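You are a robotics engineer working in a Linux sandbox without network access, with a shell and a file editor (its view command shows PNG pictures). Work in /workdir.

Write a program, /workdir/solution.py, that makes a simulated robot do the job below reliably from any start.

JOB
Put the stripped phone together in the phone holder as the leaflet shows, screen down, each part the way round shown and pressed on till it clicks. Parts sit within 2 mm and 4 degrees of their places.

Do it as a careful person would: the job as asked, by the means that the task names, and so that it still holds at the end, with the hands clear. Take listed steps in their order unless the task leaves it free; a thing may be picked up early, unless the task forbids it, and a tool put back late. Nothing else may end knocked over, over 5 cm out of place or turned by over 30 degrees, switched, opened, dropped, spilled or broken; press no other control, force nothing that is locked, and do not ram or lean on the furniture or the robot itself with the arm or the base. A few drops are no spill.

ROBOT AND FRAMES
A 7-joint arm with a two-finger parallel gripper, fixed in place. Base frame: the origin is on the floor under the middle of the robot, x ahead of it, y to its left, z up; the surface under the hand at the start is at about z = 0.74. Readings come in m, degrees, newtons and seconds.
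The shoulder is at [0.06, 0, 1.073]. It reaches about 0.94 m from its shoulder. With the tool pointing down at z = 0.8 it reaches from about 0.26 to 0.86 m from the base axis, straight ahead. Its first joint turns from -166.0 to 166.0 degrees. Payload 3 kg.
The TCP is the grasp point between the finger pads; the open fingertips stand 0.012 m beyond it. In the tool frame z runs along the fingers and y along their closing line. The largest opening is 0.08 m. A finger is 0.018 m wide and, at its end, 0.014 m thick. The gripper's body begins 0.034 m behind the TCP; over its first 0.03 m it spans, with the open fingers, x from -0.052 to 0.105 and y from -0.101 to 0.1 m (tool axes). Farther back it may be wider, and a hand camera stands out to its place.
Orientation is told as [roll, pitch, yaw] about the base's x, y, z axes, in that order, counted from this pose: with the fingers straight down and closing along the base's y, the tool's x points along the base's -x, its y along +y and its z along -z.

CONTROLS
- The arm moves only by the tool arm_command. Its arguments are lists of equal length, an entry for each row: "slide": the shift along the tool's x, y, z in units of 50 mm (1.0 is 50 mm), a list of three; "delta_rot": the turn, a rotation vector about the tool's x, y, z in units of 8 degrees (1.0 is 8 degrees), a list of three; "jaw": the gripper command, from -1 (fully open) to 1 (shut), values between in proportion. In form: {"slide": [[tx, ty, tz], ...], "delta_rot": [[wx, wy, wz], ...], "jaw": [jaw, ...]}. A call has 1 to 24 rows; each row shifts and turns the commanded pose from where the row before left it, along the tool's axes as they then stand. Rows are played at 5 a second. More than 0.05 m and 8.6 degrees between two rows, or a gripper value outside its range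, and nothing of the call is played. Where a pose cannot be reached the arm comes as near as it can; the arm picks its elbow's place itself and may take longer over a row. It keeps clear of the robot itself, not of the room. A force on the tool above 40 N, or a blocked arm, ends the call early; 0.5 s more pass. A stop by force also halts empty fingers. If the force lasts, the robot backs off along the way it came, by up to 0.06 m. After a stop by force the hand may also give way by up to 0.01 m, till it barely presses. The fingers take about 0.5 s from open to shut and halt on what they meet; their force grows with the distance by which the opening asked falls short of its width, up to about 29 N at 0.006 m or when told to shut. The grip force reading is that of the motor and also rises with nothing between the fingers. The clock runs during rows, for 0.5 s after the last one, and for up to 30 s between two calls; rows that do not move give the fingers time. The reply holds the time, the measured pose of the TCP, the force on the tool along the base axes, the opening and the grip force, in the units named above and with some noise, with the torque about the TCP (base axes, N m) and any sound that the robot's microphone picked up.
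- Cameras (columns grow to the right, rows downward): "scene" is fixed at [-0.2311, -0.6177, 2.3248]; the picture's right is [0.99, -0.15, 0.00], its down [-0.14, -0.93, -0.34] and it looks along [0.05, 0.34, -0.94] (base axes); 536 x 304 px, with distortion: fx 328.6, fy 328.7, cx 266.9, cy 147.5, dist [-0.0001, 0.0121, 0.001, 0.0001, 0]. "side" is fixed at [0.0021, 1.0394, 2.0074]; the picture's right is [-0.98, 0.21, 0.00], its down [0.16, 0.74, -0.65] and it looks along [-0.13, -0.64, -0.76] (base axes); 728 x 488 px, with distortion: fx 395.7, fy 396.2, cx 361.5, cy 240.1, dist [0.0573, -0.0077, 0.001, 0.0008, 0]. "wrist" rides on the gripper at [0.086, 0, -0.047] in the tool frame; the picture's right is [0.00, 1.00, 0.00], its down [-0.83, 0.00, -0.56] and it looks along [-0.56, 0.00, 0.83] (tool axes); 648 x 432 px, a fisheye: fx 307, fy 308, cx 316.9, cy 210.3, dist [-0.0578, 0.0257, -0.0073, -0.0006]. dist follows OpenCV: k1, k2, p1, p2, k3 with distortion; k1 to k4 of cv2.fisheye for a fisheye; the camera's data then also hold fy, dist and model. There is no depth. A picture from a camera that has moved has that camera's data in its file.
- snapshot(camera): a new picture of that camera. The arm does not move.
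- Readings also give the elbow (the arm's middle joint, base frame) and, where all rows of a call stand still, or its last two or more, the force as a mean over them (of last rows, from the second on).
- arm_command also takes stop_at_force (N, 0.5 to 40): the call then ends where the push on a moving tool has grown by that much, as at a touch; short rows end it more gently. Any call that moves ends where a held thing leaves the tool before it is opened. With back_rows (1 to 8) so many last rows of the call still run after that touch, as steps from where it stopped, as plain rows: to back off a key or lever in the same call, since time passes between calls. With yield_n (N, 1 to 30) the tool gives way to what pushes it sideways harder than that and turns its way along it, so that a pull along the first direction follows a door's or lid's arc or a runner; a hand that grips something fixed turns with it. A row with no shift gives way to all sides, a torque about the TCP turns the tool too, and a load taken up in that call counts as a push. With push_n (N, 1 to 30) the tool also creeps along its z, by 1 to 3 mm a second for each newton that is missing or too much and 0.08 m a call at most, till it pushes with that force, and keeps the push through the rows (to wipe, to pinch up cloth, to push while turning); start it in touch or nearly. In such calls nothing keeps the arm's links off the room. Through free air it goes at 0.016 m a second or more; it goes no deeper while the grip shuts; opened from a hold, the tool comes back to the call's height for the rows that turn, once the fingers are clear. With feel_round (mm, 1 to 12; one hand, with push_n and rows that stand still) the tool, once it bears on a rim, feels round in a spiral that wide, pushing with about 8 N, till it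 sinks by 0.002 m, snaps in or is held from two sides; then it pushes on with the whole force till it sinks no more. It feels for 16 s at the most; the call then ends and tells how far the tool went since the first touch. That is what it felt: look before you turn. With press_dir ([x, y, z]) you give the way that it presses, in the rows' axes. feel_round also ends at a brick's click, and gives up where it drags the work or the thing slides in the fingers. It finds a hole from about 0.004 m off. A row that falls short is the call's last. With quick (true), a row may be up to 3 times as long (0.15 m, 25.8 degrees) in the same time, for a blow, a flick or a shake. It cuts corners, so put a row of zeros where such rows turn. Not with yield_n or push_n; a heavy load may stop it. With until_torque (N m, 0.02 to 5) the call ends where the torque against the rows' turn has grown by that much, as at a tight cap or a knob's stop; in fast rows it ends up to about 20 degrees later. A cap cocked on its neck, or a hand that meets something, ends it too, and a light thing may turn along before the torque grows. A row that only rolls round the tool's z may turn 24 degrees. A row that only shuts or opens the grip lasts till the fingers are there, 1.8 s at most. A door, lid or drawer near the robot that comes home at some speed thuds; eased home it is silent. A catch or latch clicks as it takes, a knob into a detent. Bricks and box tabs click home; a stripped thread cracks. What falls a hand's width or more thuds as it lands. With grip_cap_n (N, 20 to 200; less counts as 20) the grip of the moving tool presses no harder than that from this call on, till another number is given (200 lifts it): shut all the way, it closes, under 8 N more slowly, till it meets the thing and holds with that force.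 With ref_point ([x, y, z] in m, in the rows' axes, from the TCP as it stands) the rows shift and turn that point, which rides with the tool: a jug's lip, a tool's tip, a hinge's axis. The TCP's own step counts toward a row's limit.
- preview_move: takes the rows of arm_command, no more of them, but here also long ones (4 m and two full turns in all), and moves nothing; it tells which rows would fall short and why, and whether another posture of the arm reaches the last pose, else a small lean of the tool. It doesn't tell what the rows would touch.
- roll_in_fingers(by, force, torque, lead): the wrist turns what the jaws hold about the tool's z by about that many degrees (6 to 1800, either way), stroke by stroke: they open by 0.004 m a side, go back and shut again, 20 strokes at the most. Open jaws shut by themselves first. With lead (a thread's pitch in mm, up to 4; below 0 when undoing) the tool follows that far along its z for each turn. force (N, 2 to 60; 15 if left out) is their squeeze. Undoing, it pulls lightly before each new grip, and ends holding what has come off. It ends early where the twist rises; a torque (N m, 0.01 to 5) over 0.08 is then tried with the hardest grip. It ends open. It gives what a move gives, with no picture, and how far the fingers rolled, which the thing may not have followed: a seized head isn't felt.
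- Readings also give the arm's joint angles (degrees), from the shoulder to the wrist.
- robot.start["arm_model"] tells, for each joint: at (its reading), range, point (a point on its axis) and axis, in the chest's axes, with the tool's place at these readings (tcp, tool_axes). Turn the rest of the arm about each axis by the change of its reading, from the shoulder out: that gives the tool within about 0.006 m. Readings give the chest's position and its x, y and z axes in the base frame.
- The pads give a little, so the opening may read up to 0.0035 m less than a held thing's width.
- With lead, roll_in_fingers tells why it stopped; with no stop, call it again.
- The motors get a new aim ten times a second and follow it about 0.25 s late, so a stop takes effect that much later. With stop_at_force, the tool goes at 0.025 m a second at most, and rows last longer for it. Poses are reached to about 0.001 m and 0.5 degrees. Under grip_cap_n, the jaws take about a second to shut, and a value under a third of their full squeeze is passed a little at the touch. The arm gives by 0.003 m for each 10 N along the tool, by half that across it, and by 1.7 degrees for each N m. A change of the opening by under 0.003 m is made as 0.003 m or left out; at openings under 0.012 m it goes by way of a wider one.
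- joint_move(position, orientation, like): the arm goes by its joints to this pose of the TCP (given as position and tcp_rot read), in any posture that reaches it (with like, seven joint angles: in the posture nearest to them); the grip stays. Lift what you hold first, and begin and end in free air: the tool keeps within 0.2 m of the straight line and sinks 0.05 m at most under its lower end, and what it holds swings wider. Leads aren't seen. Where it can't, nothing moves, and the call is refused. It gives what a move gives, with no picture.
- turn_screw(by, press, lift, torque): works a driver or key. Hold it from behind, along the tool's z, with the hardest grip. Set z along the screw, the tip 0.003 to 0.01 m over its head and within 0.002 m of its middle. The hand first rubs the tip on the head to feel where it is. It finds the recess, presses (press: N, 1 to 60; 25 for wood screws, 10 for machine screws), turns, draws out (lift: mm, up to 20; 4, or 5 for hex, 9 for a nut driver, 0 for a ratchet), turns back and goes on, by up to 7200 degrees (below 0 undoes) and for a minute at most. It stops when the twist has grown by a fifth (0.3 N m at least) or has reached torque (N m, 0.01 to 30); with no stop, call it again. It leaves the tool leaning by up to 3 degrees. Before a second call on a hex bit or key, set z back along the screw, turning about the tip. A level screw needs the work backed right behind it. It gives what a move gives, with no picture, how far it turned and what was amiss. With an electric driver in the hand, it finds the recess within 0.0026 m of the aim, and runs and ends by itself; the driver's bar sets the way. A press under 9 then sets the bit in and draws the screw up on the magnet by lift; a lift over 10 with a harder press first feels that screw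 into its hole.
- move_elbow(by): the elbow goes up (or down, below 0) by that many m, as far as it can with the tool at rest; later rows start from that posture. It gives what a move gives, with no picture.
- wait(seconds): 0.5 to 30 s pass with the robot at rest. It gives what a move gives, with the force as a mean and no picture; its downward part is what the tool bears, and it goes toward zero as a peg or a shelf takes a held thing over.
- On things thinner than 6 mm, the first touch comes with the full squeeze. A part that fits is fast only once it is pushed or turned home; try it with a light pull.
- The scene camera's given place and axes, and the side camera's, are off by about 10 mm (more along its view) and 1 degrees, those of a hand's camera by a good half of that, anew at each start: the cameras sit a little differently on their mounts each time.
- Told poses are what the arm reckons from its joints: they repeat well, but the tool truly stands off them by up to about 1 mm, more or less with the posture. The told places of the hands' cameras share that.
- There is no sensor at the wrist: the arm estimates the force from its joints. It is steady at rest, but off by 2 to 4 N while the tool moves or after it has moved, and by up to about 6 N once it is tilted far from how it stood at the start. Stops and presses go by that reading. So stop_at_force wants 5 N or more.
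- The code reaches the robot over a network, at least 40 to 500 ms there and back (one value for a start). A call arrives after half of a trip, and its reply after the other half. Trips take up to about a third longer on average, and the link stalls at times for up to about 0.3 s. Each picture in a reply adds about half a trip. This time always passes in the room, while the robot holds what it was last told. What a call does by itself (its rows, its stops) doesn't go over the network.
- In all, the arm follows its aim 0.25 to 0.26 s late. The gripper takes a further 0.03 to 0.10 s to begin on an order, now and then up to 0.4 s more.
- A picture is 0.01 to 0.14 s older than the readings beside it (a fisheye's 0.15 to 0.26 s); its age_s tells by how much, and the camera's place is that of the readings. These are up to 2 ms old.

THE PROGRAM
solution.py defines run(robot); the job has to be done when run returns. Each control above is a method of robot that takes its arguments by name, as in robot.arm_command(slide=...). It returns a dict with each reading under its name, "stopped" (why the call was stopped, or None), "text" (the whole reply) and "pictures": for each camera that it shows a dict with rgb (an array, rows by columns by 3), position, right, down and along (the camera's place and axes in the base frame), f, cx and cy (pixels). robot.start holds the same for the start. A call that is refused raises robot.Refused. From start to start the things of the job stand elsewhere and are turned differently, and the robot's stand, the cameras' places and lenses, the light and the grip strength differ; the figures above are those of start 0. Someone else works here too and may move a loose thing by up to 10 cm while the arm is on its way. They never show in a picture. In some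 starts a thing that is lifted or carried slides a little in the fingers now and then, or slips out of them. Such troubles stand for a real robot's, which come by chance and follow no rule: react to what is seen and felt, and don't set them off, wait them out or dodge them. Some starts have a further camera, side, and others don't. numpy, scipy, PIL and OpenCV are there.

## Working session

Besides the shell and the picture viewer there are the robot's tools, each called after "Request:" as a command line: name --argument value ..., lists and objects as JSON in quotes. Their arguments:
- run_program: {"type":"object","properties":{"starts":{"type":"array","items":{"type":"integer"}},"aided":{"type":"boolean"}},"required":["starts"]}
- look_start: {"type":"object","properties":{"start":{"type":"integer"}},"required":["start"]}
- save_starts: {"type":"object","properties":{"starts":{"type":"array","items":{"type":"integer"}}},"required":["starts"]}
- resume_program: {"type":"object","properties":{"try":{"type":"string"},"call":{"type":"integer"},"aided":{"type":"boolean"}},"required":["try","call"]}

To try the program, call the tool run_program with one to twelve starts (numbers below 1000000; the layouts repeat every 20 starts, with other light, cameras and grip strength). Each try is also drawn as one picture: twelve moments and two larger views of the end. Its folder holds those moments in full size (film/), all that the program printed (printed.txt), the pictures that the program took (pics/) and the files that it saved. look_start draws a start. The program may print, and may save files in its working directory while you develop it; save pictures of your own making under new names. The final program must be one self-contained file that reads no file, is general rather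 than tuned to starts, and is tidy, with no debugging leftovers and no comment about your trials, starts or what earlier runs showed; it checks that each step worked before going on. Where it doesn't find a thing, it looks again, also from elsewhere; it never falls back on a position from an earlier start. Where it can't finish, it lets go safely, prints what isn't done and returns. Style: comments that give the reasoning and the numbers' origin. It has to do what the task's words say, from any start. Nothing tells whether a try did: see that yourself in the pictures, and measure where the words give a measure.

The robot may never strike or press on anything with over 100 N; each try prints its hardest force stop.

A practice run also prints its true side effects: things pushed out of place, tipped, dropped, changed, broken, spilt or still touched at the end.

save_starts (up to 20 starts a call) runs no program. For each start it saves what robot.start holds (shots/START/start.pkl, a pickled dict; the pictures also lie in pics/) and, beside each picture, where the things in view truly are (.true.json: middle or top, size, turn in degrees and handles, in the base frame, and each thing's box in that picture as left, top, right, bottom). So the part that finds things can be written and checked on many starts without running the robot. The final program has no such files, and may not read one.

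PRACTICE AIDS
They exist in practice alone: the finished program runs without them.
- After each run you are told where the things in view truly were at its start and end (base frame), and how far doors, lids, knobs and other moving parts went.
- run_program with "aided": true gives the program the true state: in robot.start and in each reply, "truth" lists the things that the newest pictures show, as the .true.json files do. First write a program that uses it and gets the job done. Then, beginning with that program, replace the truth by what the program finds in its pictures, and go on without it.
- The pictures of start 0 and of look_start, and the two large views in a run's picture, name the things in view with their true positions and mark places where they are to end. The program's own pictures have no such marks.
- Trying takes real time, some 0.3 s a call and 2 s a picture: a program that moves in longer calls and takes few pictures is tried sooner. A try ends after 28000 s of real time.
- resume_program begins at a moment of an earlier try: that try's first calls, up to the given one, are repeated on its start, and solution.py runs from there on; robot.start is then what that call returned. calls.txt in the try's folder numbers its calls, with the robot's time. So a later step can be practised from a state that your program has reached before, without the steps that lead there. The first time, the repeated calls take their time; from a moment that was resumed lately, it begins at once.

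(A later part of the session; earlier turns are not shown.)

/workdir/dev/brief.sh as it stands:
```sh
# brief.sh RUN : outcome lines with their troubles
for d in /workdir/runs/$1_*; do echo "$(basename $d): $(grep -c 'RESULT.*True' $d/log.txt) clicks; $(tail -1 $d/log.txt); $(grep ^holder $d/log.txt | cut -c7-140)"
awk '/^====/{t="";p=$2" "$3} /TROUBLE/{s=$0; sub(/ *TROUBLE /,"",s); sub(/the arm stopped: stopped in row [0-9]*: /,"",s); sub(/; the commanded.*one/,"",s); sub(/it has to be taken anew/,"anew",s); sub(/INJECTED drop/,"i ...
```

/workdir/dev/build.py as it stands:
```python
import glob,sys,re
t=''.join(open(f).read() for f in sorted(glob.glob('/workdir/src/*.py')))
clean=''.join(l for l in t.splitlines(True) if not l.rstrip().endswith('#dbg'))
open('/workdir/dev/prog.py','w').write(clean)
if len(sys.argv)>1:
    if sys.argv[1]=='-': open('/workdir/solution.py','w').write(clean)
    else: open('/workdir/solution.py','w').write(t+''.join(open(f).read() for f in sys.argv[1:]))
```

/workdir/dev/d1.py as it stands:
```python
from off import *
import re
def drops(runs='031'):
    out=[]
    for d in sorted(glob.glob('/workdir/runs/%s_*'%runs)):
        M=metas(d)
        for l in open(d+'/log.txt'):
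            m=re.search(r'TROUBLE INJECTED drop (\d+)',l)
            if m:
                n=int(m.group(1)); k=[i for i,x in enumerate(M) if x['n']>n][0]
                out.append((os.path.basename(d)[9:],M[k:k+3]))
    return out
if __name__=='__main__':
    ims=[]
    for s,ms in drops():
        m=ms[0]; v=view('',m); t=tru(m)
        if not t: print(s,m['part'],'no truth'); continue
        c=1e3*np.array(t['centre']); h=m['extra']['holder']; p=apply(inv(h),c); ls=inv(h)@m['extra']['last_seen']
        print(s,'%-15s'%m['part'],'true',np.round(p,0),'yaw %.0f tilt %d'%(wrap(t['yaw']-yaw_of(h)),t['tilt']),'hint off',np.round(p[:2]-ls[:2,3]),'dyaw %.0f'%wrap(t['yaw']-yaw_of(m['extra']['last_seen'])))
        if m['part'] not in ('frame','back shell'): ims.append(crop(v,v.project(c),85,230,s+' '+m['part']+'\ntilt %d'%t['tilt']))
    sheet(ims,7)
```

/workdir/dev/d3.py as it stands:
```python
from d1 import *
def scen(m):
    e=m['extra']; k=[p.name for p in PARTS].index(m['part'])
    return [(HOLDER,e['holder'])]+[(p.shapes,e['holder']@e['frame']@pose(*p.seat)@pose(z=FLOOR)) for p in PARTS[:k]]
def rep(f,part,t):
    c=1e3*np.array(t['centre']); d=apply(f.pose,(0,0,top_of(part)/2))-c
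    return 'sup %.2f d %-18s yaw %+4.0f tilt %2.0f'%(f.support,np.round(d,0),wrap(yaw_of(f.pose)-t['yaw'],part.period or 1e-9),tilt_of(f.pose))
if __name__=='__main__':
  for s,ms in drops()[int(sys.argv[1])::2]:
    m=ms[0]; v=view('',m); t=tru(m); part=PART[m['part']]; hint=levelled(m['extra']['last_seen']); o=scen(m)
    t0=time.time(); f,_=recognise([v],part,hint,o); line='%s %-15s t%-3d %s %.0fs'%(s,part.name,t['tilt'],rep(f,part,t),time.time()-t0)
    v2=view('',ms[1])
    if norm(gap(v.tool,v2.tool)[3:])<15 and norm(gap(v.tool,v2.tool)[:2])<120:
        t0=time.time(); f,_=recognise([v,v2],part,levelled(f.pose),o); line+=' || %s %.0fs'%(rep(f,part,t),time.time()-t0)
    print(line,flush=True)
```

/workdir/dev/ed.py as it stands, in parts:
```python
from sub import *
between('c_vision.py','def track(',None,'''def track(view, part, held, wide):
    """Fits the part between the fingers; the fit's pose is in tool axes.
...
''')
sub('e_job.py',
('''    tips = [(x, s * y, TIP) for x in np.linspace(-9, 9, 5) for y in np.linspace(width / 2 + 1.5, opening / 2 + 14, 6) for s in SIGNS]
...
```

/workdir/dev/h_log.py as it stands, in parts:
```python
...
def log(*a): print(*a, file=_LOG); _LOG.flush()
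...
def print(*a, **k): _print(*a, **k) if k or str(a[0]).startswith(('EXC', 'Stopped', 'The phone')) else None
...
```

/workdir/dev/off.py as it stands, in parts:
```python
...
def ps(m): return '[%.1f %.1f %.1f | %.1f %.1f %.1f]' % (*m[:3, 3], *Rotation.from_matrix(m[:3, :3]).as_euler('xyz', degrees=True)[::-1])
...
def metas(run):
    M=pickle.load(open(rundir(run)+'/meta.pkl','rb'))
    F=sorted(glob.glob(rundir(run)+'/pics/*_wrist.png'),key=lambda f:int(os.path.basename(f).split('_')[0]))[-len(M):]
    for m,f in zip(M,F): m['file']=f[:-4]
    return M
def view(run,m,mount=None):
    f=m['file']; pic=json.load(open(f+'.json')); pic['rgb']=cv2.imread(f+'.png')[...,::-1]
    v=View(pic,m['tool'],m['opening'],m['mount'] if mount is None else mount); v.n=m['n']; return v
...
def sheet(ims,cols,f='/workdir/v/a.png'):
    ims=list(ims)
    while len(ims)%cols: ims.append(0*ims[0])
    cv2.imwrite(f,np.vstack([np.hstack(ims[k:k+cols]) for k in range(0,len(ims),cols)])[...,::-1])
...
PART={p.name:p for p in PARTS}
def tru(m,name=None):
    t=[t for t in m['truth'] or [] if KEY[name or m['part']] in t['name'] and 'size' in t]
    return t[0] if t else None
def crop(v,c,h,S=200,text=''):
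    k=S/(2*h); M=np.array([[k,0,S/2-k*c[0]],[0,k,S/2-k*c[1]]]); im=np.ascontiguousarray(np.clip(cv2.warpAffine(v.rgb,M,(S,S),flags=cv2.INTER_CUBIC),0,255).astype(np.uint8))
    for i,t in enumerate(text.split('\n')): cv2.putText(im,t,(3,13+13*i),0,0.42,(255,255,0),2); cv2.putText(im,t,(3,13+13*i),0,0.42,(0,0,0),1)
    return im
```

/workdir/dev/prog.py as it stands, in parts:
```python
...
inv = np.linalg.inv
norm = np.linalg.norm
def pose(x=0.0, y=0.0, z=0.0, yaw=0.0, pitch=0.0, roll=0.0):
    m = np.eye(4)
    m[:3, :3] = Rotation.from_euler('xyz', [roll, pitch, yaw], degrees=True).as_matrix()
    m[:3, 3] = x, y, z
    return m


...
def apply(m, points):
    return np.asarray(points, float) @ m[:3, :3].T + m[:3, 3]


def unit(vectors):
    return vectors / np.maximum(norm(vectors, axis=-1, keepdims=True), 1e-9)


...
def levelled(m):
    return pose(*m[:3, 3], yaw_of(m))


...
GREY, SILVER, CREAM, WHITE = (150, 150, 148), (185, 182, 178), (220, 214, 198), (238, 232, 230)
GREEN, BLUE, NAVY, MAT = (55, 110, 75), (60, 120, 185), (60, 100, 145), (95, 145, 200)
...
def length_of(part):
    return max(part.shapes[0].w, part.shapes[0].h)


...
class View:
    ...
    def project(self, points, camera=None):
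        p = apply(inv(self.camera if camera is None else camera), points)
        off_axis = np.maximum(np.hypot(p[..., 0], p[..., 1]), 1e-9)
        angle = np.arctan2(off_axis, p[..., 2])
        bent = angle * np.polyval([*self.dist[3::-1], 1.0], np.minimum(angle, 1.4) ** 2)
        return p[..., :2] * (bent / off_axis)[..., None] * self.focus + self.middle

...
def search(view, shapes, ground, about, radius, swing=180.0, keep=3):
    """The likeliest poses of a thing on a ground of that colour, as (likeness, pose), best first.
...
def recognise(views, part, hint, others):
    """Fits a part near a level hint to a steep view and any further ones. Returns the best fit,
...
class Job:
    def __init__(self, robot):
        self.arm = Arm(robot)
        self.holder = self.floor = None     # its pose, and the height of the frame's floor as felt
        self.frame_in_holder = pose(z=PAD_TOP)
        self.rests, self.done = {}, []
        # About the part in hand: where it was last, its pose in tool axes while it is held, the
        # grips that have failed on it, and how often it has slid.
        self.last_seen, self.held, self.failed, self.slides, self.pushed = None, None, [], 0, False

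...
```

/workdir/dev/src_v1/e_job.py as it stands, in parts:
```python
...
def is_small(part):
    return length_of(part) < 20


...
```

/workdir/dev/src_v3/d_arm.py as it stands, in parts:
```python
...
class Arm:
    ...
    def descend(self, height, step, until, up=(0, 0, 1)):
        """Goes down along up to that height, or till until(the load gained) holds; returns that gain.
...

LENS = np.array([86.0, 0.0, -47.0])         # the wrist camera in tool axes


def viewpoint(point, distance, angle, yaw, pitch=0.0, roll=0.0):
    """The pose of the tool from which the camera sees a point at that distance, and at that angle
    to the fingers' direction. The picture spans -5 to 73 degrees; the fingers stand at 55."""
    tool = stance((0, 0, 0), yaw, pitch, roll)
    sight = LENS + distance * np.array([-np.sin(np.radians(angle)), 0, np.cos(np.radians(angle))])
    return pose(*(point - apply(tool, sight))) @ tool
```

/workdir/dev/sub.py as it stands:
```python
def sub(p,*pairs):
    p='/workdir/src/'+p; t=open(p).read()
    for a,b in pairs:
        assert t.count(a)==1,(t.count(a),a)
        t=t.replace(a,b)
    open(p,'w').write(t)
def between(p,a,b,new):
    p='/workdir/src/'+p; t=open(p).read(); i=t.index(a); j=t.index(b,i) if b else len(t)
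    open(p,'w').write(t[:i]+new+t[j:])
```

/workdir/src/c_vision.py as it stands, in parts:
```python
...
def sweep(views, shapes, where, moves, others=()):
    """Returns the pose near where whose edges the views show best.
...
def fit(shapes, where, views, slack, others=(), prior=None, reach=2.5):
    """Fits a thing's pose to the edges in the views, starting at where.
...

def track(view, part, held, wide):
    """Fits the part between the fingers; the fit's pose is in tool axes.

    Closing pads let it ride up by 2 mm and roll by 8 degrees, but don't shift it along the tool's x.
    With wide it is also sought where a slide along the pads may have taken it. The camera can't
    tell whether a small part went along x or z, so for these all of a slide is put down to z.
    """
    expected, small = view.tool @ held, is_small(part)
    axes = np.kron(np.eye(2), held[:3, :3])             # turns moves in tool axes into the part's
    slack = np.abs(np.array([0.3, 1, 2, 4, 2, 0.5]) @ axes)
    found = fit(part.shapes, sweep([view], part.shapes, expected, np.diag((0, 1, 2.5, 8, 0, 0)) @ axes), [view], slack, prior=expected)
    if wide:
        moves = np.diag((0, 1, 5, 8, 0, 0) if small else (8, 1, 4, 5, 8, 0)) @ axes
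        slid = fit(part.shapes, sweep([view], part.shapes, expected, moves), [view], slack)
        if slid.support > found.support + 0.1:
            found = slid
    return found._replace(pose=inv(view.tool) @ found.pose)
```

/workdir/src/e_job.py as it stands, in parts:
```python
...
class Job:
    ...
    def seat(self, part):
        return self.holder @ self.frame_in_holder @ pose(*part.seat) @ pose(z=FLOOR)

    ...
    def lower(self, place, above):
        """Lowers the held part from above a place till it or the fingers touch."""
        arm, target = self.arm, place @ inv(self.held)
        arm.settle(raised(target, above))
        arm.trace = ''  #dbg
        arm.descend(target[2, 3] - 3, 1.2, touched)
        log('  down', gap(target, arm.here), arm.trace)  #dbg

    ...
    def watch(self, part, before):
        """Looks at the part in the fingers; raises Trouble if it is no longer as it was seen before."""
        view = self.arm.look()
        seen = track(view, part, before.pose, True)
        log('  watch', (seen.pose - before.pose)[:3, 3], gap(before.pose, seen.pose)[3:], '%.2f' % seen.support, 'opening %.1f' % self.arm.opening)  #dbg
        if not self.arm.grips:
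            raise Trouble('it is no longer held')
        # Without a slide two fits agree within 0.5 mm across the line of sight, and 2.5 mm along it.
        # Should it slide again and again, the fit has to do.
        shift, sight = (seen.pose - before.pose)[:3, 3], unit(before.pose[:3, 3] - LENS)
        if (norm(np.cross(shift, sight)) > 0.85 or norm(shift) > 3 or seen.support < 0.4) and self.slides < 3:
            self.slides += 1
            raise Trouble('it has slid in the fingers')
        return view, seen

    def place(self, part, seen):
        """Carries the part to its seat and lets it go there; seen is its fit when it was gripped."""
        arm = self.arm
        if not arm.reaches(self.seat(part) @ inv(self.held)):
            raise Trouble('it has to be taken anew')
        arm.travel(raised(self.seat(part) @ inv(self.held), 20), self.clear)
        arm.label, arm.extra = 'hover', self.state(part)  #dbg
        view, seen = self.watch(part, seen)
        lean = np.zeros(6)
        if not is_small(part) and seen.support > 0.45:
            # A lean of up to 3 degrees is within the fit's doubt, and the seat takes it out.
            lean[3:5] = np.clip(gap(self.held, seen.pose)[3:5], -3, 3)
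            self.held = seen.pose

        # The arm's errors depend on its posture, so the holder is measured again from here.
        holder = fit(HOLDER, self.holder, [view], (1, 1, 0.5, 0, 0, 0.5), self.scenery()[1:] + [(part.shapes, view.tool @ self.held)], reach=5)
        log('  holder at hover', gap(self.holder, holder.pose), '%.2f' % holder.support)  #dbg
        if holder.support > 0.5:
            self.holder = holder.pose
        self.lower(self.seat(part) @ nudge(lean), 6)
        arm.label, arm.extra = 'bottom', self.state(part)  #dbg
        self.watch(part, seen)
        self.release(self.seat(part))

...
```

```bash
cd /workdir && for f in runs/02[7-9]_*/log.txt runs/03*/log.txt; do awk -v d=$(echo $f | cut -c6-17) '/^====/{p=$2; n=0} /^  gripped/{n++} /^  watch/{w=$0} /TROUBLE.*slid/{ if(n==1) print d,p,w}' $f; done | sed 's/  */ /g' | cut -c1-120; python - <<'E'
import glob,re,collections,numpy as np
d=collections.defaultdict(list)
for f in glob.glob('/workdir/runs/03[2-4]*/log.txt'):
    for l in open(f):
        if l.startswith('===='): p=l.split()[1]
        if l.startswith('  watch'):
            x=[float(a) for a in re.findall(r'-?\d+\.\d*(?:e-?\d+)?',l)]; d[p].append(x[:3]+[x[6]])
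for p,v in d.items():
    v=np.array(v); print(p,len(v),'support',np.round(np.percentile(v[:,3],[0,3,10,50]),2),'|dz|',np.round(np.percentile(abs(v[:,2]),[50,90,97]),2))
E
```

```text
028_start8/l frame 
028_start9/l earpiece 
030_start100 frame watch [ 0.03 -0.05 3.13] [ 0.27 -0.14 -0.02] 0.66 opening 55.9
030_start102 frame watch [ 0.03 -0.02 2.82] [ 0.18 -0.13 -0.15] 0.63 opening 56.0
030_start18/ earpiece watch [ 0.07 -0. 1.18] [-0.04 -0.04 0. ] 0.64 opening 6.8
030_start8/l camera watch [-0.05 0.04 -1.09] [ 0.93 -0.15 0. ] 0.67 opening 9.9
030_start8/l loudspeaker watch [-1.56 -0.08 0.56] [ 0.26 -0.69 0.07] 0.94 opening 52.4
032_start130 camera watch [-0.07 0.53 -1.26] [0.19 0.82 0.03] 0.41 opening 9.7
033_start148 camera watch [-0.06 0.1 -1.08] [0.67 2.06 0.04] 0.65 opening 9.6
034_start150 earpiece watch [ 0.07 -0.02 1.03] [-0.84 -0.35 0.01] 0.59 opening 6.9
034_start153 back watch [-0.01 0. 3.38] [ 0.06 0.12 -0.08] 0.86 opening 59.1
034_start155 coin watch [0.12 0. 1.83] [ 1.11 0.08 -0. ] 0.97 opening 9.5
034_start155 camera watch [-0. -0.06 -0.03] [-0.26 0.2 -0.03] 0.38 opening 9.9
034_start156 camera watch [-0.08 0.3 -1.2 ] [-0.18 0.63 0. ] 0.62 opening 9.7
034_start159 camera watch [-0.04 -0.31 -1.43] [-7.53 1.09 -0.11] 0.39 opening 9.9
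frame 64 support [0.54 0.56 0.58 0.63] |dz| [0.04 0.14 0.19]
headphone 62 support [0.63 0.65 0.71 0.84] |dz| [0.11 0.24 0.28]
earpiece 65 support [0.57 0.59 0.6  0.69] |dz| [0.12 0.3  0.43]
coin 65 support [0.75 0.78 0.83 0.89] |dz| [0.06 0.17 0.26]
main 62 support [0.65 0.66 0.68 0.76] |dz| [0.05 0.14 0.22]
camera 69 support [0.38 0.41 0.49 0.65] |dz| [0.1 0.5 1.2]
charging 93 support [0.28 0.49 0.56 0.68] |dz| [0.07 0.22 0.98]
loudspeaker 32 support [0.51 0.51 0.69 0.77] |dz| [0.06 0.16 0.21]
battery 38 support [0.77 0.78 0.79 0.82] |dz| [0.19 0.42 0.53]
back 35 support [0.77 0.78 0.78 0.86] |dz| [0.04 0.09 0.25]
inner 32 support [0.75 0.8  0.84 0.92] |dz| [0.05 0.11 0.16]
```

```bash
cd /workdir && python - <<'E'
import glob,re,collections,numpy as np
d=collections.defaultdict(list)
for f in glob.glob('/workdir/runs/03[2-4]*/log.txt'):
    for l in open(f):
        if l.startswith('===='): p=l.split()[1]
        if l.startswith('  watch'):
            x=[float(a) for a in re.findall(r'-?\d+\.\d*(?:e-?\d+)?',l)]; d[p].append(x)
for p,v in d.items():
    v=np.array(v); print(p,len(v),'dx',np.round(np.sort(abs(v[:,0]))[-6:],2),'dy',np.round(np.sort(abs(v[:,1]))[-3:],2),'rot',np.round(np.sort(np.hypot(v[:,3],v[:,4]))[-4:],1))
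E
cd dev && python - <<'E'
from sub import *
between('c_vision.py','def track(',None,'''def track(view, part, held, carried):
    """Fits the part between the fingers; the fit's pose is in tool axes.

    Closing pads let it ride up by 2 mm and roll by 8 degrees, but don't shift it along the tool's x.
    Once carried it may also have sunk, or slid along the pads; of a small one the camera can't tell
    the two apart. Such a slide is only believed if it explains the picture clearly better.
    """
    expected = view.tool @ held
    axes = np.kron(np.eye(2), held[:3, :3])             # turns moves in tool axes into the part's
    slack = np.abs(np.array([0.3, 1, 2, 4, 2, 0.5]) @ axes)

    def within(moves, prior=None):
        return fit(part.shapes, sweep([view], part.shapes, expected, np.diag(moves) @ axes), [view], slack, prior=prior)

    found = within((0, 1, 2.5, 8, 0, 0), expected)
    if carried:
        for moves in [(0, 1, 5, 8, 0, 0), (8, 1, 4, 5, 8, 0)][:1 if is_small(part) else 2]:
            slid = within(moves)
            if slid.support > found.support + 0.1:
                found = slid
    return found._replace(pose=inv(view.tool) @ found.pose)
''')
sub('e_job.py',
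("""        # Without a slide two fits agree within 0.5 mm across the line of sight, and 2.5 mm along it.
        # Should it slide again and again, the fit has to do.
        shift, sight = (seen.pose - before.pose)[:3, 3], unit(before.pose[:3, 3] - LENS)
        if (norm(np.cross(shift, sight)) > 0.85 or norm(shift) > 3 or seen.support < 0.4) and self.slides < 3:
""","""        # One that has only sunk is still over its seat. After a slide along the pads one view doesn't
        # place it well enough; but should that happen again and again, the fit has to do.
        if (abs(seen.pose[0, 3] - before.pose[0, 3]) > 1.2 or seen.support < 0.3) and self.slides < 3:
"""),
("""raises Trouble if it is no longer as it was seen before.""","""raises Trouble if it can't go in as it is held."""),
("""            self.held = seen.pose

""","""            self.held = seen.pose
        else:
            self.held = pose(z=max(0, seen.pose[2, 3] - self.held[2, 3])) @ self.held

"""),
("arm.descend(target[2, 3] - 3, 1.2, touched)","arm.descend(target[2, 3] - 6, 1.2, touched)"))
sub('d_arm.py',("LENS = np.array([86.0, 0.0, -47.0])         # the wrist camera in tool axes\n\n\n",""),
("sight = LENS + distance * np.array([-np.sin(np.radians(angle)), 0, np.cos(np.radians(angle))])",
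 "lens = np.array([86.0, 0.0, -47.0])     # in tool axes, as the task tells\n    sight = lens + distance * np.array([-np.sin(np.radians(angle)), 0, np.cos(np.radians(angle))])"))
E
grep -n LENS ../src/*.py
cat > h_s.py <<'E'
# every part is gripped too high by a random 1.5..3.3 mm without the program knowing: as after a slide
_pick = Job.pick
_F = {}
def _pick2(j, part, where):
    by = _F.pop('by', 0)
    if not by: return _pick(j, part, where)
    by = min(by, {'main board': 0.9, 'charging board': 0.9, 'inner cover': 2.3, 'earpiece': 2.7, 'coin motor': 2.8, 'headphone module': 2.8}.get(part.name, 9))
    seen = _pick(j, part._replace(tip=part.tip + by), where); log('  INJECTED sink %.1f' % by)
    j.held = pose(z=-by) @ j.held
    return seen._replace(pose=pose(z=-by) @ seen.pose)
Job.pick = _pick2
_mp3 = Job.mount_part
def _mp4(j, part):
    _F['by'] = _F.setdefault('rng', np.random.default_rng(int(j.arm.robot.start['pictures']['wrist']['rgb'].sum()))).uniform(1.8, 3.3)
    return _mp3(j, part)
Job.mount_part = _mp4
E
cd .. && python dev/build.py dev/h_log.py dev/h_s.py
```

```text
frame 64 dx [0.15 0.15 0.16 0.17 0.19 0.25] dy [0.05 0.05 0.07] rot [0.4 0.4 0.6 0.6]
headphone 62 dx [0.13 0.16 0.17 0.2  0.21 0.25] dy [0.17 0.18 0.23] rot [3.8 3.8 4.3 4.3]
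earpiece 65 dx [0.03 0.03 0.03 0.03 0.03 0.07] dy [0.01 0.02 0.02] rot [3.  3.2 3.2 3.7]
coin 65 dx [0.08 0.08 0.09 0.09 0.09 0.12] dy [0.23 0.24 0.24] rot [2.8 2.9 3.  8. ]
main 62 dx [0.21 0.29 0.3  0.3  0.31 0.62] dy [0.04 0.05 0.05] rot [0.9 1.  1.  1.2]
camera 69 dx [0.07 0.07 0.08 0.08 0.11 0.13] dy [0.44 0.53 0.54] rot [4.7 4.8 5.2 7.6]
charging 93 dx [0.34 0.59 3.67 7.19 8.07 8.34] dy [0.23 0.93 1.03] rot [4.5 5.  6.2 6.7]
loudspeaker 32 dx [0.17 0.19 0.21 0.21 0.25 0.27] dy [0.09 0.12 0.14] rot [0.8 0.9 2.  3.3]
battery 38 dx [0.42 0.43 0.46 0.48 0.5  0.63] dy [0.14 0.16 0.21] rot [0.4 0.4 0.5 0.7]
back 35 dx [0.08 0.08 0.09 0.09 0.13 0.13] dy [0.05 0.1  0.13] rot [0.2 0.2 0.3 0.3]
inner 32 dx [0.16 0.18 0.19 0.19 0.24 0.42] dy [0.04 0.06 0.07] rot [0.5 0.5 0.5 1.4]
```

```bash
cd /workdir && sed -i 's/before.pose\[0, 3\]) > 1.2/before.pose[0, 3]) > 1/' src/e_job.py && python dev/build.py dev/h_log.py dev/h_s.py
```

```text
(no output)
```

Request:
run_program --starts '[161,162,163,164,165,167]' --aided true

```text
start 161: the program ran to its end; ended at 971 s after 510 calls; force stops 0; side effects: none; picture: runs/035_start161/film.png
truly, at the start (base frame, m): phone frame middle [0.553, 0.176, 0.754], turned -36.0 degrees; coin motor middle [0.198, 0.578, 0.753], turned -50.0 degrees; grilled earpiece middle [0.225, 0.546, 0.753], turned -50.0 degrees; headphone module middle [0.252, 0.513, 0.753], turned -50.0 degrees; phone main board middle [0.273, 0.617, 0.753], turned -50.0 degrees; square camera middle [0.279, 0.481, 0.754], turned -50.0 degrees; narrow charging board middle [0.327, 0.551, 0.753], turned -50.0 degrees; inner cover middle [0.347, 0.672, 0.753], turned -50.0 degrees; long loudspeaker middle [0.398, 0.61,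 0.754], turned -50.0 degrees; flat battery middle [0.607, 0.25, 0.754], turned -36.0 degrees; phone back shell middle [0.661, 0.324, 0.755], turned -36.0 degrees; small parts rest middle [0.309, 0.589, 0.748], turned -50.0 degrees; small plug middle [0.189, 0.663, 0.744], turned -45.0 degrees; charging lead middle [0.084, 0.628, 0.742]; large plug middle [0.119, 0.735, 0.744], turned -45.0 degrees; blue phone middle [0.258, 0.796, 0.769], turned -45.0 degrees
truly, at the end (base frame, m): phone frame middle [0.469, 0.42, 0.76], turned -45.0 degrees; phone main board middle [0.448, 0.441, 0.762], turned -44.0 degrees; square camera middle [0.443, 0.445, 0.765], turned -45.0 degrees; narrow charging board middle [0.506, 0.383, 0.763], turned -45.0 degrees; inner cover middle [0.442, 0.447, 0.765], turned -45.0 degrees; long loudspeaker middle [0.506, 0.382, 0.764], turned -45.0 degrees; flat battery middle [0.48, 0.409, 0.763], turned -45.0 degrees; phone back shell middle [0.469, 0.42, 0.764], turned -45.0 degrees; large parts rest middle [0.607, 0.25, 0.749], turned -36.0 degrees; small parts rest middle [0.308, 0.589, 0.748], turned -50.0 degrees; phone leaflet middle [0.733, 0.58, 0.873], turned -58.0 degrees; small plug middle [0.189, 0.663, 0.744], turned -45.0 degrees; worn thumb stick middle [0.808, 0.179, 0.753], turned -45.0 degrees; blue phone middle [0.258, 0.796, 0.769], turned -45.0 degrees
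The phone is put together.

start 162: the program ran to its end; ended at 1018 s after 551 calls; force stops 0; side effects: none; picture: runs/035_start162/film.png
truly, at the start (base frame, m): phone frame middle [0.503, 0.145, 0.754], turned -65.0 degrees; coin motor middle [0.171, 0.481, 0.753], turned -35.0 degrees; grilled earpiece middle [0.206, 0.457, 0.753], turned -35.0 degrees; headphone module middle [0.241, 0.434, 0.753], turned -35.0 degrees; phone main board middle [0.233, 0.538, 0.753], turned -35.0 degrees; square camera middle [0.275, 0.41, 0.754], turned -35.0 degrees; narrow charging board middle [0.303, 0.49, 0.753], turned -35.0 degrees; inner cover middle [0.289, 0.612, 0.753], turned -35.0 degrees; long loudspeaker middle [0.355, 0.566, 0.754], turned -35.0 degrees; flat battery middle [0.587, 0.183, 0.754], turned -65.0 degrees; phone back shell middle [0.67, 0.222, 0.755], turned -65.0 degrees; large parts rest middle [0.587, 0.183, 0.749], turned -65.0 degrees
truly, at the end (base frame, m): phone frame middle [0.434, 0.384, 0.76], turned -45.0 degrees; phone main board middle [0.413, 0.405, 0.762], turned -45.0 degrees; square camera middle [0.408, 0.41, 0.765], turned -46.0 degrees; narrow charging board middle [0.471, 0.347, 0.763], turned -45.0 degrees; inner cover middle [0.407, 0.411, 0.765], turned -45.0 degrees; long loudspeaker middle [0.471, 0.347, 0.764], turned -45.0 degrees; flat battery middle [0.445, 0.373, 0.763], turned -45.0 degrees; phone back shell middle [0.434, 0.384, 0.764], turned -45.0 degrees; small parts rest middle [0.275, 0.521, 0.748], turned -35.0 degrees; phone leaflet middle [0.67, 0.53, 0.873], turned -36.0 degrees; large parts rest middle [0.587, 0.183, 0.749], turned -65.0 degrees; small plug middle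 [0.154, 0.628, 0.744], turned -45.0 degrees; worn thumb stick middle [0.773, 0.144, 0.753], turned -45.0 degrees; blue phone middle [0.223, 0.761, 0.769], turned -45.0 degrees
The phone is put together.

start 163: the program ran to its end; ended at 1199 s after 602 calls; force stops 0; side effects: none; picture: runs/035_start163/film.png
truly, at the start (base frame, m): phone frame middle [0.569, 0.145, 0.754], turned -44.0 degrees; coin motor middle [0.235, 0.478, 0.753], turned -35.0 degrees; grilled earpiece middle [0.269, 0.454, 0.753], turned -35.0 degrees; phone main board middle [0.297, 0.535, 0.753], turned -35.0 degrees; square camera middle [0.338, 0.406, 0.754], turned -35.0 degrees; narrow charging board middle [0.366, 0.486, 0.753], turned -35.0 degrees; inner cover middle [0.353, 0.608, 0.753], turned -35.0 degrees; long loudspeaker middle [0.419, 0.562, 0.754], turned -35.0 degrees; flat battery middle [0.634, 0.211, 0.754], turned -44.0 degrees; phone back shell middle [0.698, 0.277, 0.755], turned -44.0 degrees; charging lead middle [0.119, 0.593, 0.742]; small plug middle [0.224, 0.628, 0.744], turned -45.0 degrees; small parts rest middle [0.339, 0.517, 0.748], turned -35.0 degrees; large plug middle [0.155, 0.699, 0.744], turned -45.0 degrees; charging lead middle [0.006, 0.706, 0.742]; small plug middle [0.111, 0.741, 0.744], turned -45.0 degrees
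truly, at the end (base frame, m): phone frame middle [0.504, 0.384, 0.76], turned -45.0 degrees; phone main board middle [0.483, 0.405, 0.762], turned -45.0 degrees; square camera middle [0.479, 0.41, 0.765], turned -135.0 degrees; inner cover middle [0.478, 0.411, 0.765], turned -45.0 degrees; long loudspeaker middle [0.542, 0.347, 0.764], turned -45.0 degrees; flat battery middle [0.515, 0.373, 0.763], turned -45.0 degrees; phone back shell middle [0.504, 0.384, 0.764], turned -45.0 degrees; large parts rest middle [0.634, 0.211, 0.749], turned -44.0 degrees; small parts rest middle [0.339, 0.517, 0.748], turned -35.0 degrees; phone leaflet middle [0.727, 0.522, 0.873], turned -44.0 degrees; small plug middle [0.224, 0.628, 0.744], turned -45.0 degrees; worn thumb stick middle [0.844, 0.144, 0.753], turned -45.0 degrees; blue phone middle [0.294, 0.761, 0.769], turned -45.0 degrees
The phone is put together.

start 164: the program ran to its end; ended at 1028 s after 586 calls; force stops 0; side effects: none; picture: runs/035_start164/film.png
truly, at the start (base frame, m): phone frame middle [0.58, 0.124, 0.754], turned -54.0 degrees; coin motor middle [0.227, 0.443, 0.753], turned -33.0 degrees; grilled earpiece middle [0.262, 0.42, 0.753], turned -33.0 degrees; headphone module middle [0.297, 0.397, 0.753], turned -33.0 degrees; phone main board middle [0.287, 0.502, 0.753], turned -33.0 degrees; square camera middle [0.332, 0.375, 0.754], turned -33.0 degrees; narrow charging board middle [0.358, 0.456, 0.753], turned -33.0 degrees; inner cover middle [0.341, 0.577, 0.753], turned -33.0 degrees; long loudspeaker middle [0.408, 0.533, 0.754], turned -33.0 degrees; flat battery middle [0.654, 0.178, 0.754], turned -54.0 degrees; phone back shell middle [0.729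, 0.232, 0.755], turned -54.0 degrees; large parts rest middle [0.654, 0.178, 0.749], turned -54.0 degrees
truly, at the end (base frame, m): phone frame middle [0.504, 0.384, 0.76], turned -45.0 degrees; phone main board middle [0.483, 0.406, 0.762], turned -45.0 degrees; square camera middle [0.479, 0.41, 0.765], turned -46.0 degrees; inner cover middle [0.478, 0.411, 0.765], turned -45.0 degrees; long loudspeaker middle [0.542, 0.347, 0.764], turned -46.0 degrees; flat battery middle [0.515, 0.373, 0.763], turned -45.0 degrees; phone back shell middle [0.504, 0.384, 0.764], turned -45.0 degrees; small parts rest middle [0.33, 0.486, 0.748], turned -33.0 degrees; large parts rest middle [0.654, 0.178, 0.749], turned -54.0 degrees; phone leaflet middle [0.695, 0.639, 0.873], turned -36.0 degrees; small plug middle [0.224, 0.628, 0.744], turned -45.0 degrees; worn thumb stick middle [0.844, 0.144, 0.753], turned -45.0 degrees; blue phone middle [0.294, 0.761, 0.769], turned -45.0 degrees
The phone is put together.

start 165: the program ran to its end; ended at 1166 s after 680 calls; force stops 0; side effects: none; picture: runs/035_start165/film.png
truly, at the start (base frame, m): phone frame middle [0.542, 0.262, 0.754], turned -68.0 degrees; phone main board middle [0.313, 0.671, 0.753], turned -57.0 degrees; narrow charging board middle [0.359, 0.599, 0.753], turned -57.0 degrees; inner cover middle [0.392, 0.717, 0.753], turned -57.0 degrees; long loudspeaker middle [0.436, 0.649, 0.754], turned -57.0 degrees; flat battery middle [0.627, 0.297, 0.754], turned -68.0 degrees; phone back shell middle [0.712, 0.331, 0.755], turned -68.0 degrees
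truly, at the end (base frame, m): phone frame middle [0.469, 0.49, 0.76], turned -45.0 degrees; phone main board middle [0.448, 0.512, 0.762], turned -45.0 degrees; narrow charging board middle [0.359, 0.599, 0.753], turned -57.0 degrees; inner cover middle [0.392, 0.717, 0.753], turned -57.0 degrees; long loudspeaker middle [0.436, 0.649, 0.754], turned -57.0 degrees; flat battery middle [0.627, 0.297, 0.754], turned -68.0 degrees; phone back shell middle [0.712, 0.331, 0.755], turned -68.0 degrees; large parts rest middle [0.627, 0.297, 0.749], turned -68.0 degrees; worn thumb stick middle [0.808, 0.25, 0.753], turned -45.0 degrees; worn thumb stick middle [0.854, 0.204, 0.753], turned -45.0 degrees; new thumb stick middle [0.91, 0.073, 0.766], turned -45.0 degrees; phone leaflet middle [0.699, 0.706, 0.873], turned -55.0 degrees; controller faceplate middle [0.928, 0.059, 0.761], turned -45.0 degrees; game controller middle [0.911, 0.042, 0.751], turned -45.0 degrees; new thumb stick middle [0.943, 0.04, 0.766], turned -45.0 degrees
Stopped, since the camera is not to be found. Not put in: camera, charging board, inner cover, loudspeaker, battery, back shell.

start 167: the program ran to its end; ended at 1242 s after 766 calls; force stops 0; side effects: none; picture: runs/035_start167/film.png
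truly, at the start (base frame, m): phone frame middle [0.572, 0.125, 0.754], turned -47.0 degrees; coin motor middle [0.197, 0.508, 0.753], turned -51.0 degrees; grilled earpiece middle [0.224, 0.476, 0.753], turned -51.0 degrees; headphone module middle [0.25, 0.443, 0.753], turned -51.0 degrees; phone main board middle [0.272, 0.546, 0.753], turned -51.0 degrees; square camera middle [0.277, 0.411, 0.754], turned -51.0 degrees; narrow charging board middle [0.326, 0.481, 0.753], turned -51.0 degrees; inner cover middle [0.346, 0.601, 0.753], turned -51.0 degrees; long loudspeaker middle [0.397, 0.539, 0.754], turned -51.0 degrees; flat battery middle [0.639, 0.188, 0.754], turned -47.0 degrees; phone back shell middle [0.706, 0.251, 0.755], turned -47.0 degrees; small parts rest middle [0.308, 0.518, 0.748], turned -51.0 degrees; small plug middle [0.189, 0.592, 0.744], turned -45.0 degrees; charging lead middle [0.084, 0.558, 0.742]; blue phone middle [0.259, 0.725, 0.769], turned -45.0 degrees; large plug middle [0.119, 0.664, 0.744], turned -45.0 degrees
truly, at the end (base frame, m): phone frame middle [0.469, 0.349, 0.76], turned -45.0 degrees; phone main board middle [0.448, 0.37, 0.762], turned -45.0 degrees; square camera middle [0.443, 0.375, 0.765], turned -45.0 degrees; narrow charging board middle [0.506, 0.312, 0.763], turned -45.0 degrees; inner cover middle [0.442, 0.376, 0.765], turned -45.0 degrees; long loudspeaker middle [0.506, 0.312, 0.764], turned -45.0 degrees; flat battery middle [0.48, 0.338, 0.763], turned -45.0 degrees; phone back shell middle [0.469, 0.349, 0.764], turned -45.0 degrees; large parts rest middle [0.639, 0.188, 0.749], turned -47.0 degrees; small parts rest middle [0.308, 0.518, 0.748], turned -51.0 degrees; phone leaflet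 middle [0.696, 0.571, 0.873], turned -36.0 degrees; small plug middle [0.189, 0.592, 0.744], turned -45.0 degrees; worn thumb stick middle [0.808, 0.108, 0.753], turned -45.0 degrees; blue phone middle [0.259, 0.725, 0.769], turned -45.0 degrees
The phone is put together.
```

```bash
cd /workdir && bash dev/brief.sh 035 1 | cut -c1-260 | sed 's/\[.*//' ; awk '/^==== camera/{f=1} f' runs/035_start165/log.txt | cut -c1-150 | head -24; grep -h 'INJECTED sink\|^  watch\|^====\|^  down' runs/035_start16[137]/log.txt | awk '/====/{p=$2; s=""} /INJ/{s=$3; w=0} /watch/{if(s!=""&&!w){w=1; gsub(/\[|\]/," "); z=$4; su=$8}} /down/{if(s!=""){gsub(/\[|\]/," "); printf "%s %s/%s(%s) d%s; ", p,s,z,su,$4; s=""}}'
```

```text
035_start161: 10 clicks; calls 510 time 784;  
  coin motor | it is not between the fingers 178 | it is not between the fingers 195
035_start162: 10 clicks; calls 551 time 832;  
  main board | the held thing left the tool 238 | anew 265 | the held thing left the tool 268
035_start163: 10 clicks; calls 602 time 927;  
  coin motor | the held thing left the tool 182
  camera 269 | it is not between the fingers 278
  charging board | it is not between the fingers 342
  inner cover | it is not between the fingers 414 | the held thing left the tool 434
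035_start164: 10 clicks; calls 586 time 804;  
  coin motor | anew 214
  loudspeaker 437 | it is not between the fingers 449
035_start165: 4 clicks; calls 680 time 975;  
  coin motor | the held thing left the tool 193
  main board | the held thing left the tool 251 | anew 269
035_start167: 10 clicks; calls 766 time 1012;  
  earpiece 130 | anew 143
  coin motor | the held thing left the tool 232 | it is not between the fingers 320
  loudspeaker 571 | the fingers do not get down beside it 584 | anew 598
  battery 664 | it is not between the fingers 675
==== camera 339
      truth phone main board [448, 512, 762] (-45.0, 0)
  inspect [-149.9 -86.0 10.8 | -11.9 0.0 0.0] [-150.2 -85.9 7.4 | -12.1 -0.0 0.0] 0.77
  recognised ('[-149.0 -86.0 11.1 | -12.0 -0.2 -0.0]', '0.71') 1.67
  grip 180 [-0.0 -0.0 3.2 | 180.0 0.0 0.0] opening 19.1 True spare 210
  descent 1.9:0 -0.3:1  [-0.    0.38  0.31]
  gripped 9.4 of 11.1, 23 N, load 2
      truth square camera [299, 541, 753] (-58.0, 27)
  in hand [ 0.    0.43 -1.26] [-0.94  1.15 -0.01] 0.44
  INJECTED sink 2.9
      truth square camera [439, 520, 781] (-46.0, 27)
  watch [-0.02 -0.78  3.8 ] [ 1.05 -2.42 -0.04] 0.52 opening 9.4
  holder at hover [ 0.04 -0.06  0.09  0.    0.    0.08] 1.00
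  down [-0.38 -0.33 -3.52  0.1   0.1   0.09] 11.4:-0 10.5:1 9.7:3 9.5:5 
      truth square camera [438, 521, 767] (-46.0, 27)
  watch [ 0.03  0.09 -0.13] [-0.58  0.63 -0.01] 0.41 opening 9.4
  square 9.799999999999999 [-0.2  -0.12  0.7 ] 4.6:2 4.6:4 4.4:6 4.4:6 4.3:9 
  press 2.3:-1 1.9:2 1.4:4 1.3:6 1.2:8 1.2:10 1.1:13 1.2:14 1.2:18 1.1:20 1.1:22 1.1:24 1.0:26 1.0:28 0.8:32
  RESULT camera proud 0.8 False
  TROUBLE it has not gone home 393
      truth coin motor [420, 516, 763] (-101.0, 0)
      truth grilled earpiece [432, 528, 763] (-45.0, 0)
      truth square camera [441, 519, 766] (-46.0, 12)
  inspect [-36.2 0.3 21.7 | 0.0 0.0 0.0] [-21.6 2.5 34.8 | -0.4 9.6 2.7] 0.55
frame 2.9/2.89(0.70) d-0.46; headphone 2.8/2.74(0.91) d-1.21; earpiece 2.7/2.3(0.67) d-0.44; main 0.9/0.88(0.79) d-2.11; camera 2.4/2.41(0.77) d-0.58; charging 0.9/0.82(0.67) d-2.76; inner 2.3/2.31(0.90) d-1.63; loudspeaker 2.1/1.95(0.79) d-1.01; battery 2.1/2.35(0.85) d-0.86; back 1.8/1.76(0.88) d-1.93; frame 2.3/2.27(0.62) d-0.39; headphone 1.9/1.82(0.81) d-0.03; earpiece 2.7/2.44(0.55) d0.29; main 0.9/0.82(0.67) d-2.15; loudspeaker 2.4/2.28(0.77) d-0.93; battery 2.5/3.(0.77) d-0.95; back 2.7/2.62(0.84) d-1.42; frame 3.1/3.09(0.63) d-0.55; headphone 1.8/1.68(0.81) d-0.65; coin 2.8/-0.26(0.78) d-1.73; main 0.9/0.85(0.76) d-3.2; camera 2.7/2.56(0.65) d-0.06; charging 0.9/0.93(0.64) d-4.18; inner 2.3/2.32(0.90) d-1.51; back 3.2/3.13(0.89) d-2.01; 
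```

```bash
cd /workdir && awk '/TROUBLE it has not gone home 393/{f=1} f' runs/035_start165/log.txt | cut -c1-150 | grep -v overview | head -12;  awk '/TROUBLE it has not gone home 393/{f=1} f' runs/035_start165/log.txt | grep -c inspect; cat > dev/d7.py <<'E'
from off import *
from d3 import scen
run='035_start165'; M=[m for m in metas(run) if m['part']=='camera']
print([(m['n'],m['label'][:7]) for m in M][:12])
P=PART['camera']; ims=[]
for m in M[2:8]:
    v=view(run,m); t=tru(m); c=v.project(1e3*np.array(t['centre'])); ims.append(crop(v,c,50,330,'%d %s'%(m['n'],m['label'])))
sheet(ims,3)
E
cd dev; python d7.py
```

```text
  TROUBLE it has not gone home 393
      truth coin motor [420, 516, 763] (-101.0, 0)
      truth grilled earpiece [432, 528, 763] (-45.0, 0)
      truth square camera [441, 519, 766] (-46.0, 12)
  inspect [-36.2 0.3 21.7 | 0.0 0.0 0.0] [-21.6 2.5 34.8 | -0.4 9.6 2.7] 0.55
  recognised ('[-24.8 2.5 21.7 | -0.4 0.0 0.0]', '0.00') 0.51
  inspect [-150.1 -85.7 10.7 | -12.0 0.0 0.0] [-145.4 -88.6 11.3 | 28.3 -0.0 -0.0] 0.28
  inspect [-23.2 21.1 10.8 | 0.0 0.0 0.0] [-23.2 21.1 10.8 | 0.0 0.0 0.0] 0.00
  inspect [-156.1 -11.3 10.8 | -6.4 0.0 0.0] [-150.8 -15.1 26.8 | -12.4 -0.1 -0.0] 0.49
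  recognised ('[-157.3 -17.0 6.1 | -13.1 -0.0 -0.0]', '0.43') 1.06
  inspect [-145.7 12.5 10.8 | -12.9 0.0 0.0] [-149.4 6.7 7.6 | -14.8 0.0 -0.0] 0.32
  inspect [-9.8 26.7 10.8 | 0.0 0.0 0.0] [-9.8 26.7 10.8 | 0.0 0.0 0.0] 0.00
84
[(342, 'inspect'), (344, 'inspect'), (351, 'gripped'), (355, 'hover'), (361, 'bottom'), (399, 'inspect'), (401, 'inspect'), (404, 'inspect'), (407, 'hints'), (409, 'inspect'), (411, 'inspect'), (413, 'inspect')]
```

View /workdir/v/a.png

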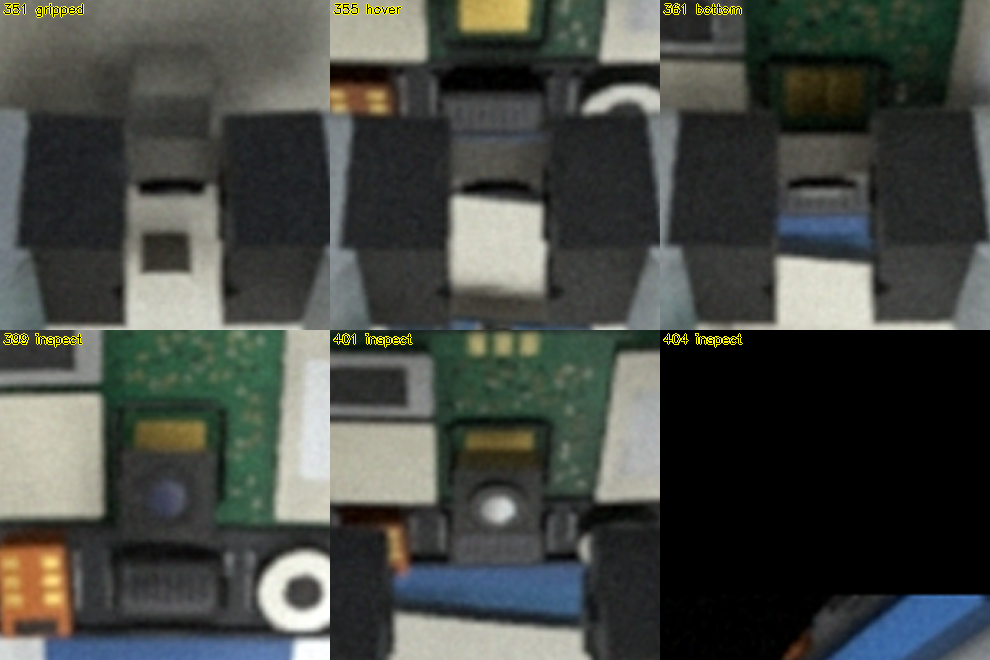

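```bash
cd /workdir && cat > dev/d8.py <<'E'
from off import *
from d3 import scen,rep
import prog
run='035_start165'; M=[m for m in metas(run) if m['part']=='camera']
P=PART['camera']; m=M[5]; v=view(run,m); v2=view(run,M[6]); H=m['extra']['holder']; hint=levelled(m['extra']['last_seen']); t=tru(m); o=scen(m)
print('truth',apply(inv(H),1e3*np.array(t['centre'])),ps(inv(H)@hint))
plan = v.plan(hint, 20, (length_of(P) + 20) / 40); ground = np.median(np.vstack([plan[0], plan[-1], plan[:, 0], plan[:, -1]]), axis=0); print(ground)
for g in (ground,None,GREEN,CREAM):
    print(g,[('%.2f'%s,ps(inv(H)@w)) for s,w in search(v,P.shapes,g,hint,16,45,keep=3)])
for name,f in (('None',lambda view,part,hint: search(view,part.shapes,None,hint,16,45,keep=2)),('green',lambda view,part,hint: search(view,part.shapes,GREEN,hint,16,45,keep=2))):
    prog.sightings=f
    print(name,rep(recognise([v],P,hint,o)[0],P,t),'||',rep(recognise([v,v2],P,hint,o)[0],P,t))
E
cd dev; python d8.py
```

```text
truth [-40.1    1.08  25.45] [-36.2 0.3 21.7 | 0.0 0.0 0.0]
[105.07 107.44  84.96]
[105.07 107.44  84.96] [('0.43', '[-47.3 8.0 21.7 | 12.3 0.0 0.0]'), ('0.43', '[-23.8 2.9 21.7 | 0.0 0.0 0.0]'), ('0.35', '[-45.1 5.1 21.7 | -32.7 0.0 0.0]')]
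None [('0.51', '[-39.5 0.6 21.7 | -4.1 0.0 0.0]'), ('0.47', '[-39.5 0.5 21.7 | 45.0 0.0 0.0]'), ('0.25', '[-40.2 -13.9 21.7 | -8.2 0.0 0.0]')]
(55, 110, 75) [('0.38', '[-47.1 8.3 21.7 | 12.3 0.0 0.0]'), ('0.36', '[-23.3 2.5 21.7 | -4.1 0.0 0.0]'), ('0.31', '[-44.7 4.1 21.7 | -45.0 0.0 0.0]')]
(220, 214, 198) [('0.46', '[-24.9 3.2 21.7 | 0.0 0.0 0.0]'), ('0.43', '[-46.4 3.7 21.7 | -12.3 0.0 0.0]'), ('0.40', '[-32.6 3.2 21.7 | -4.1 0.0 0.0]')]
None sup 0.38 d [-0. -1. -2.]      yaw   +4 tilt 14 || sup 0.47 d [ 0. -1.  1.]      yaw   +2 tilt  0
green sup 0.55 d [ 14. -12.  12.]   yaw   +1 tilt 11 || sup 0.38 d [-1. 12. -1.]      yaw  +18 tilt 31
```

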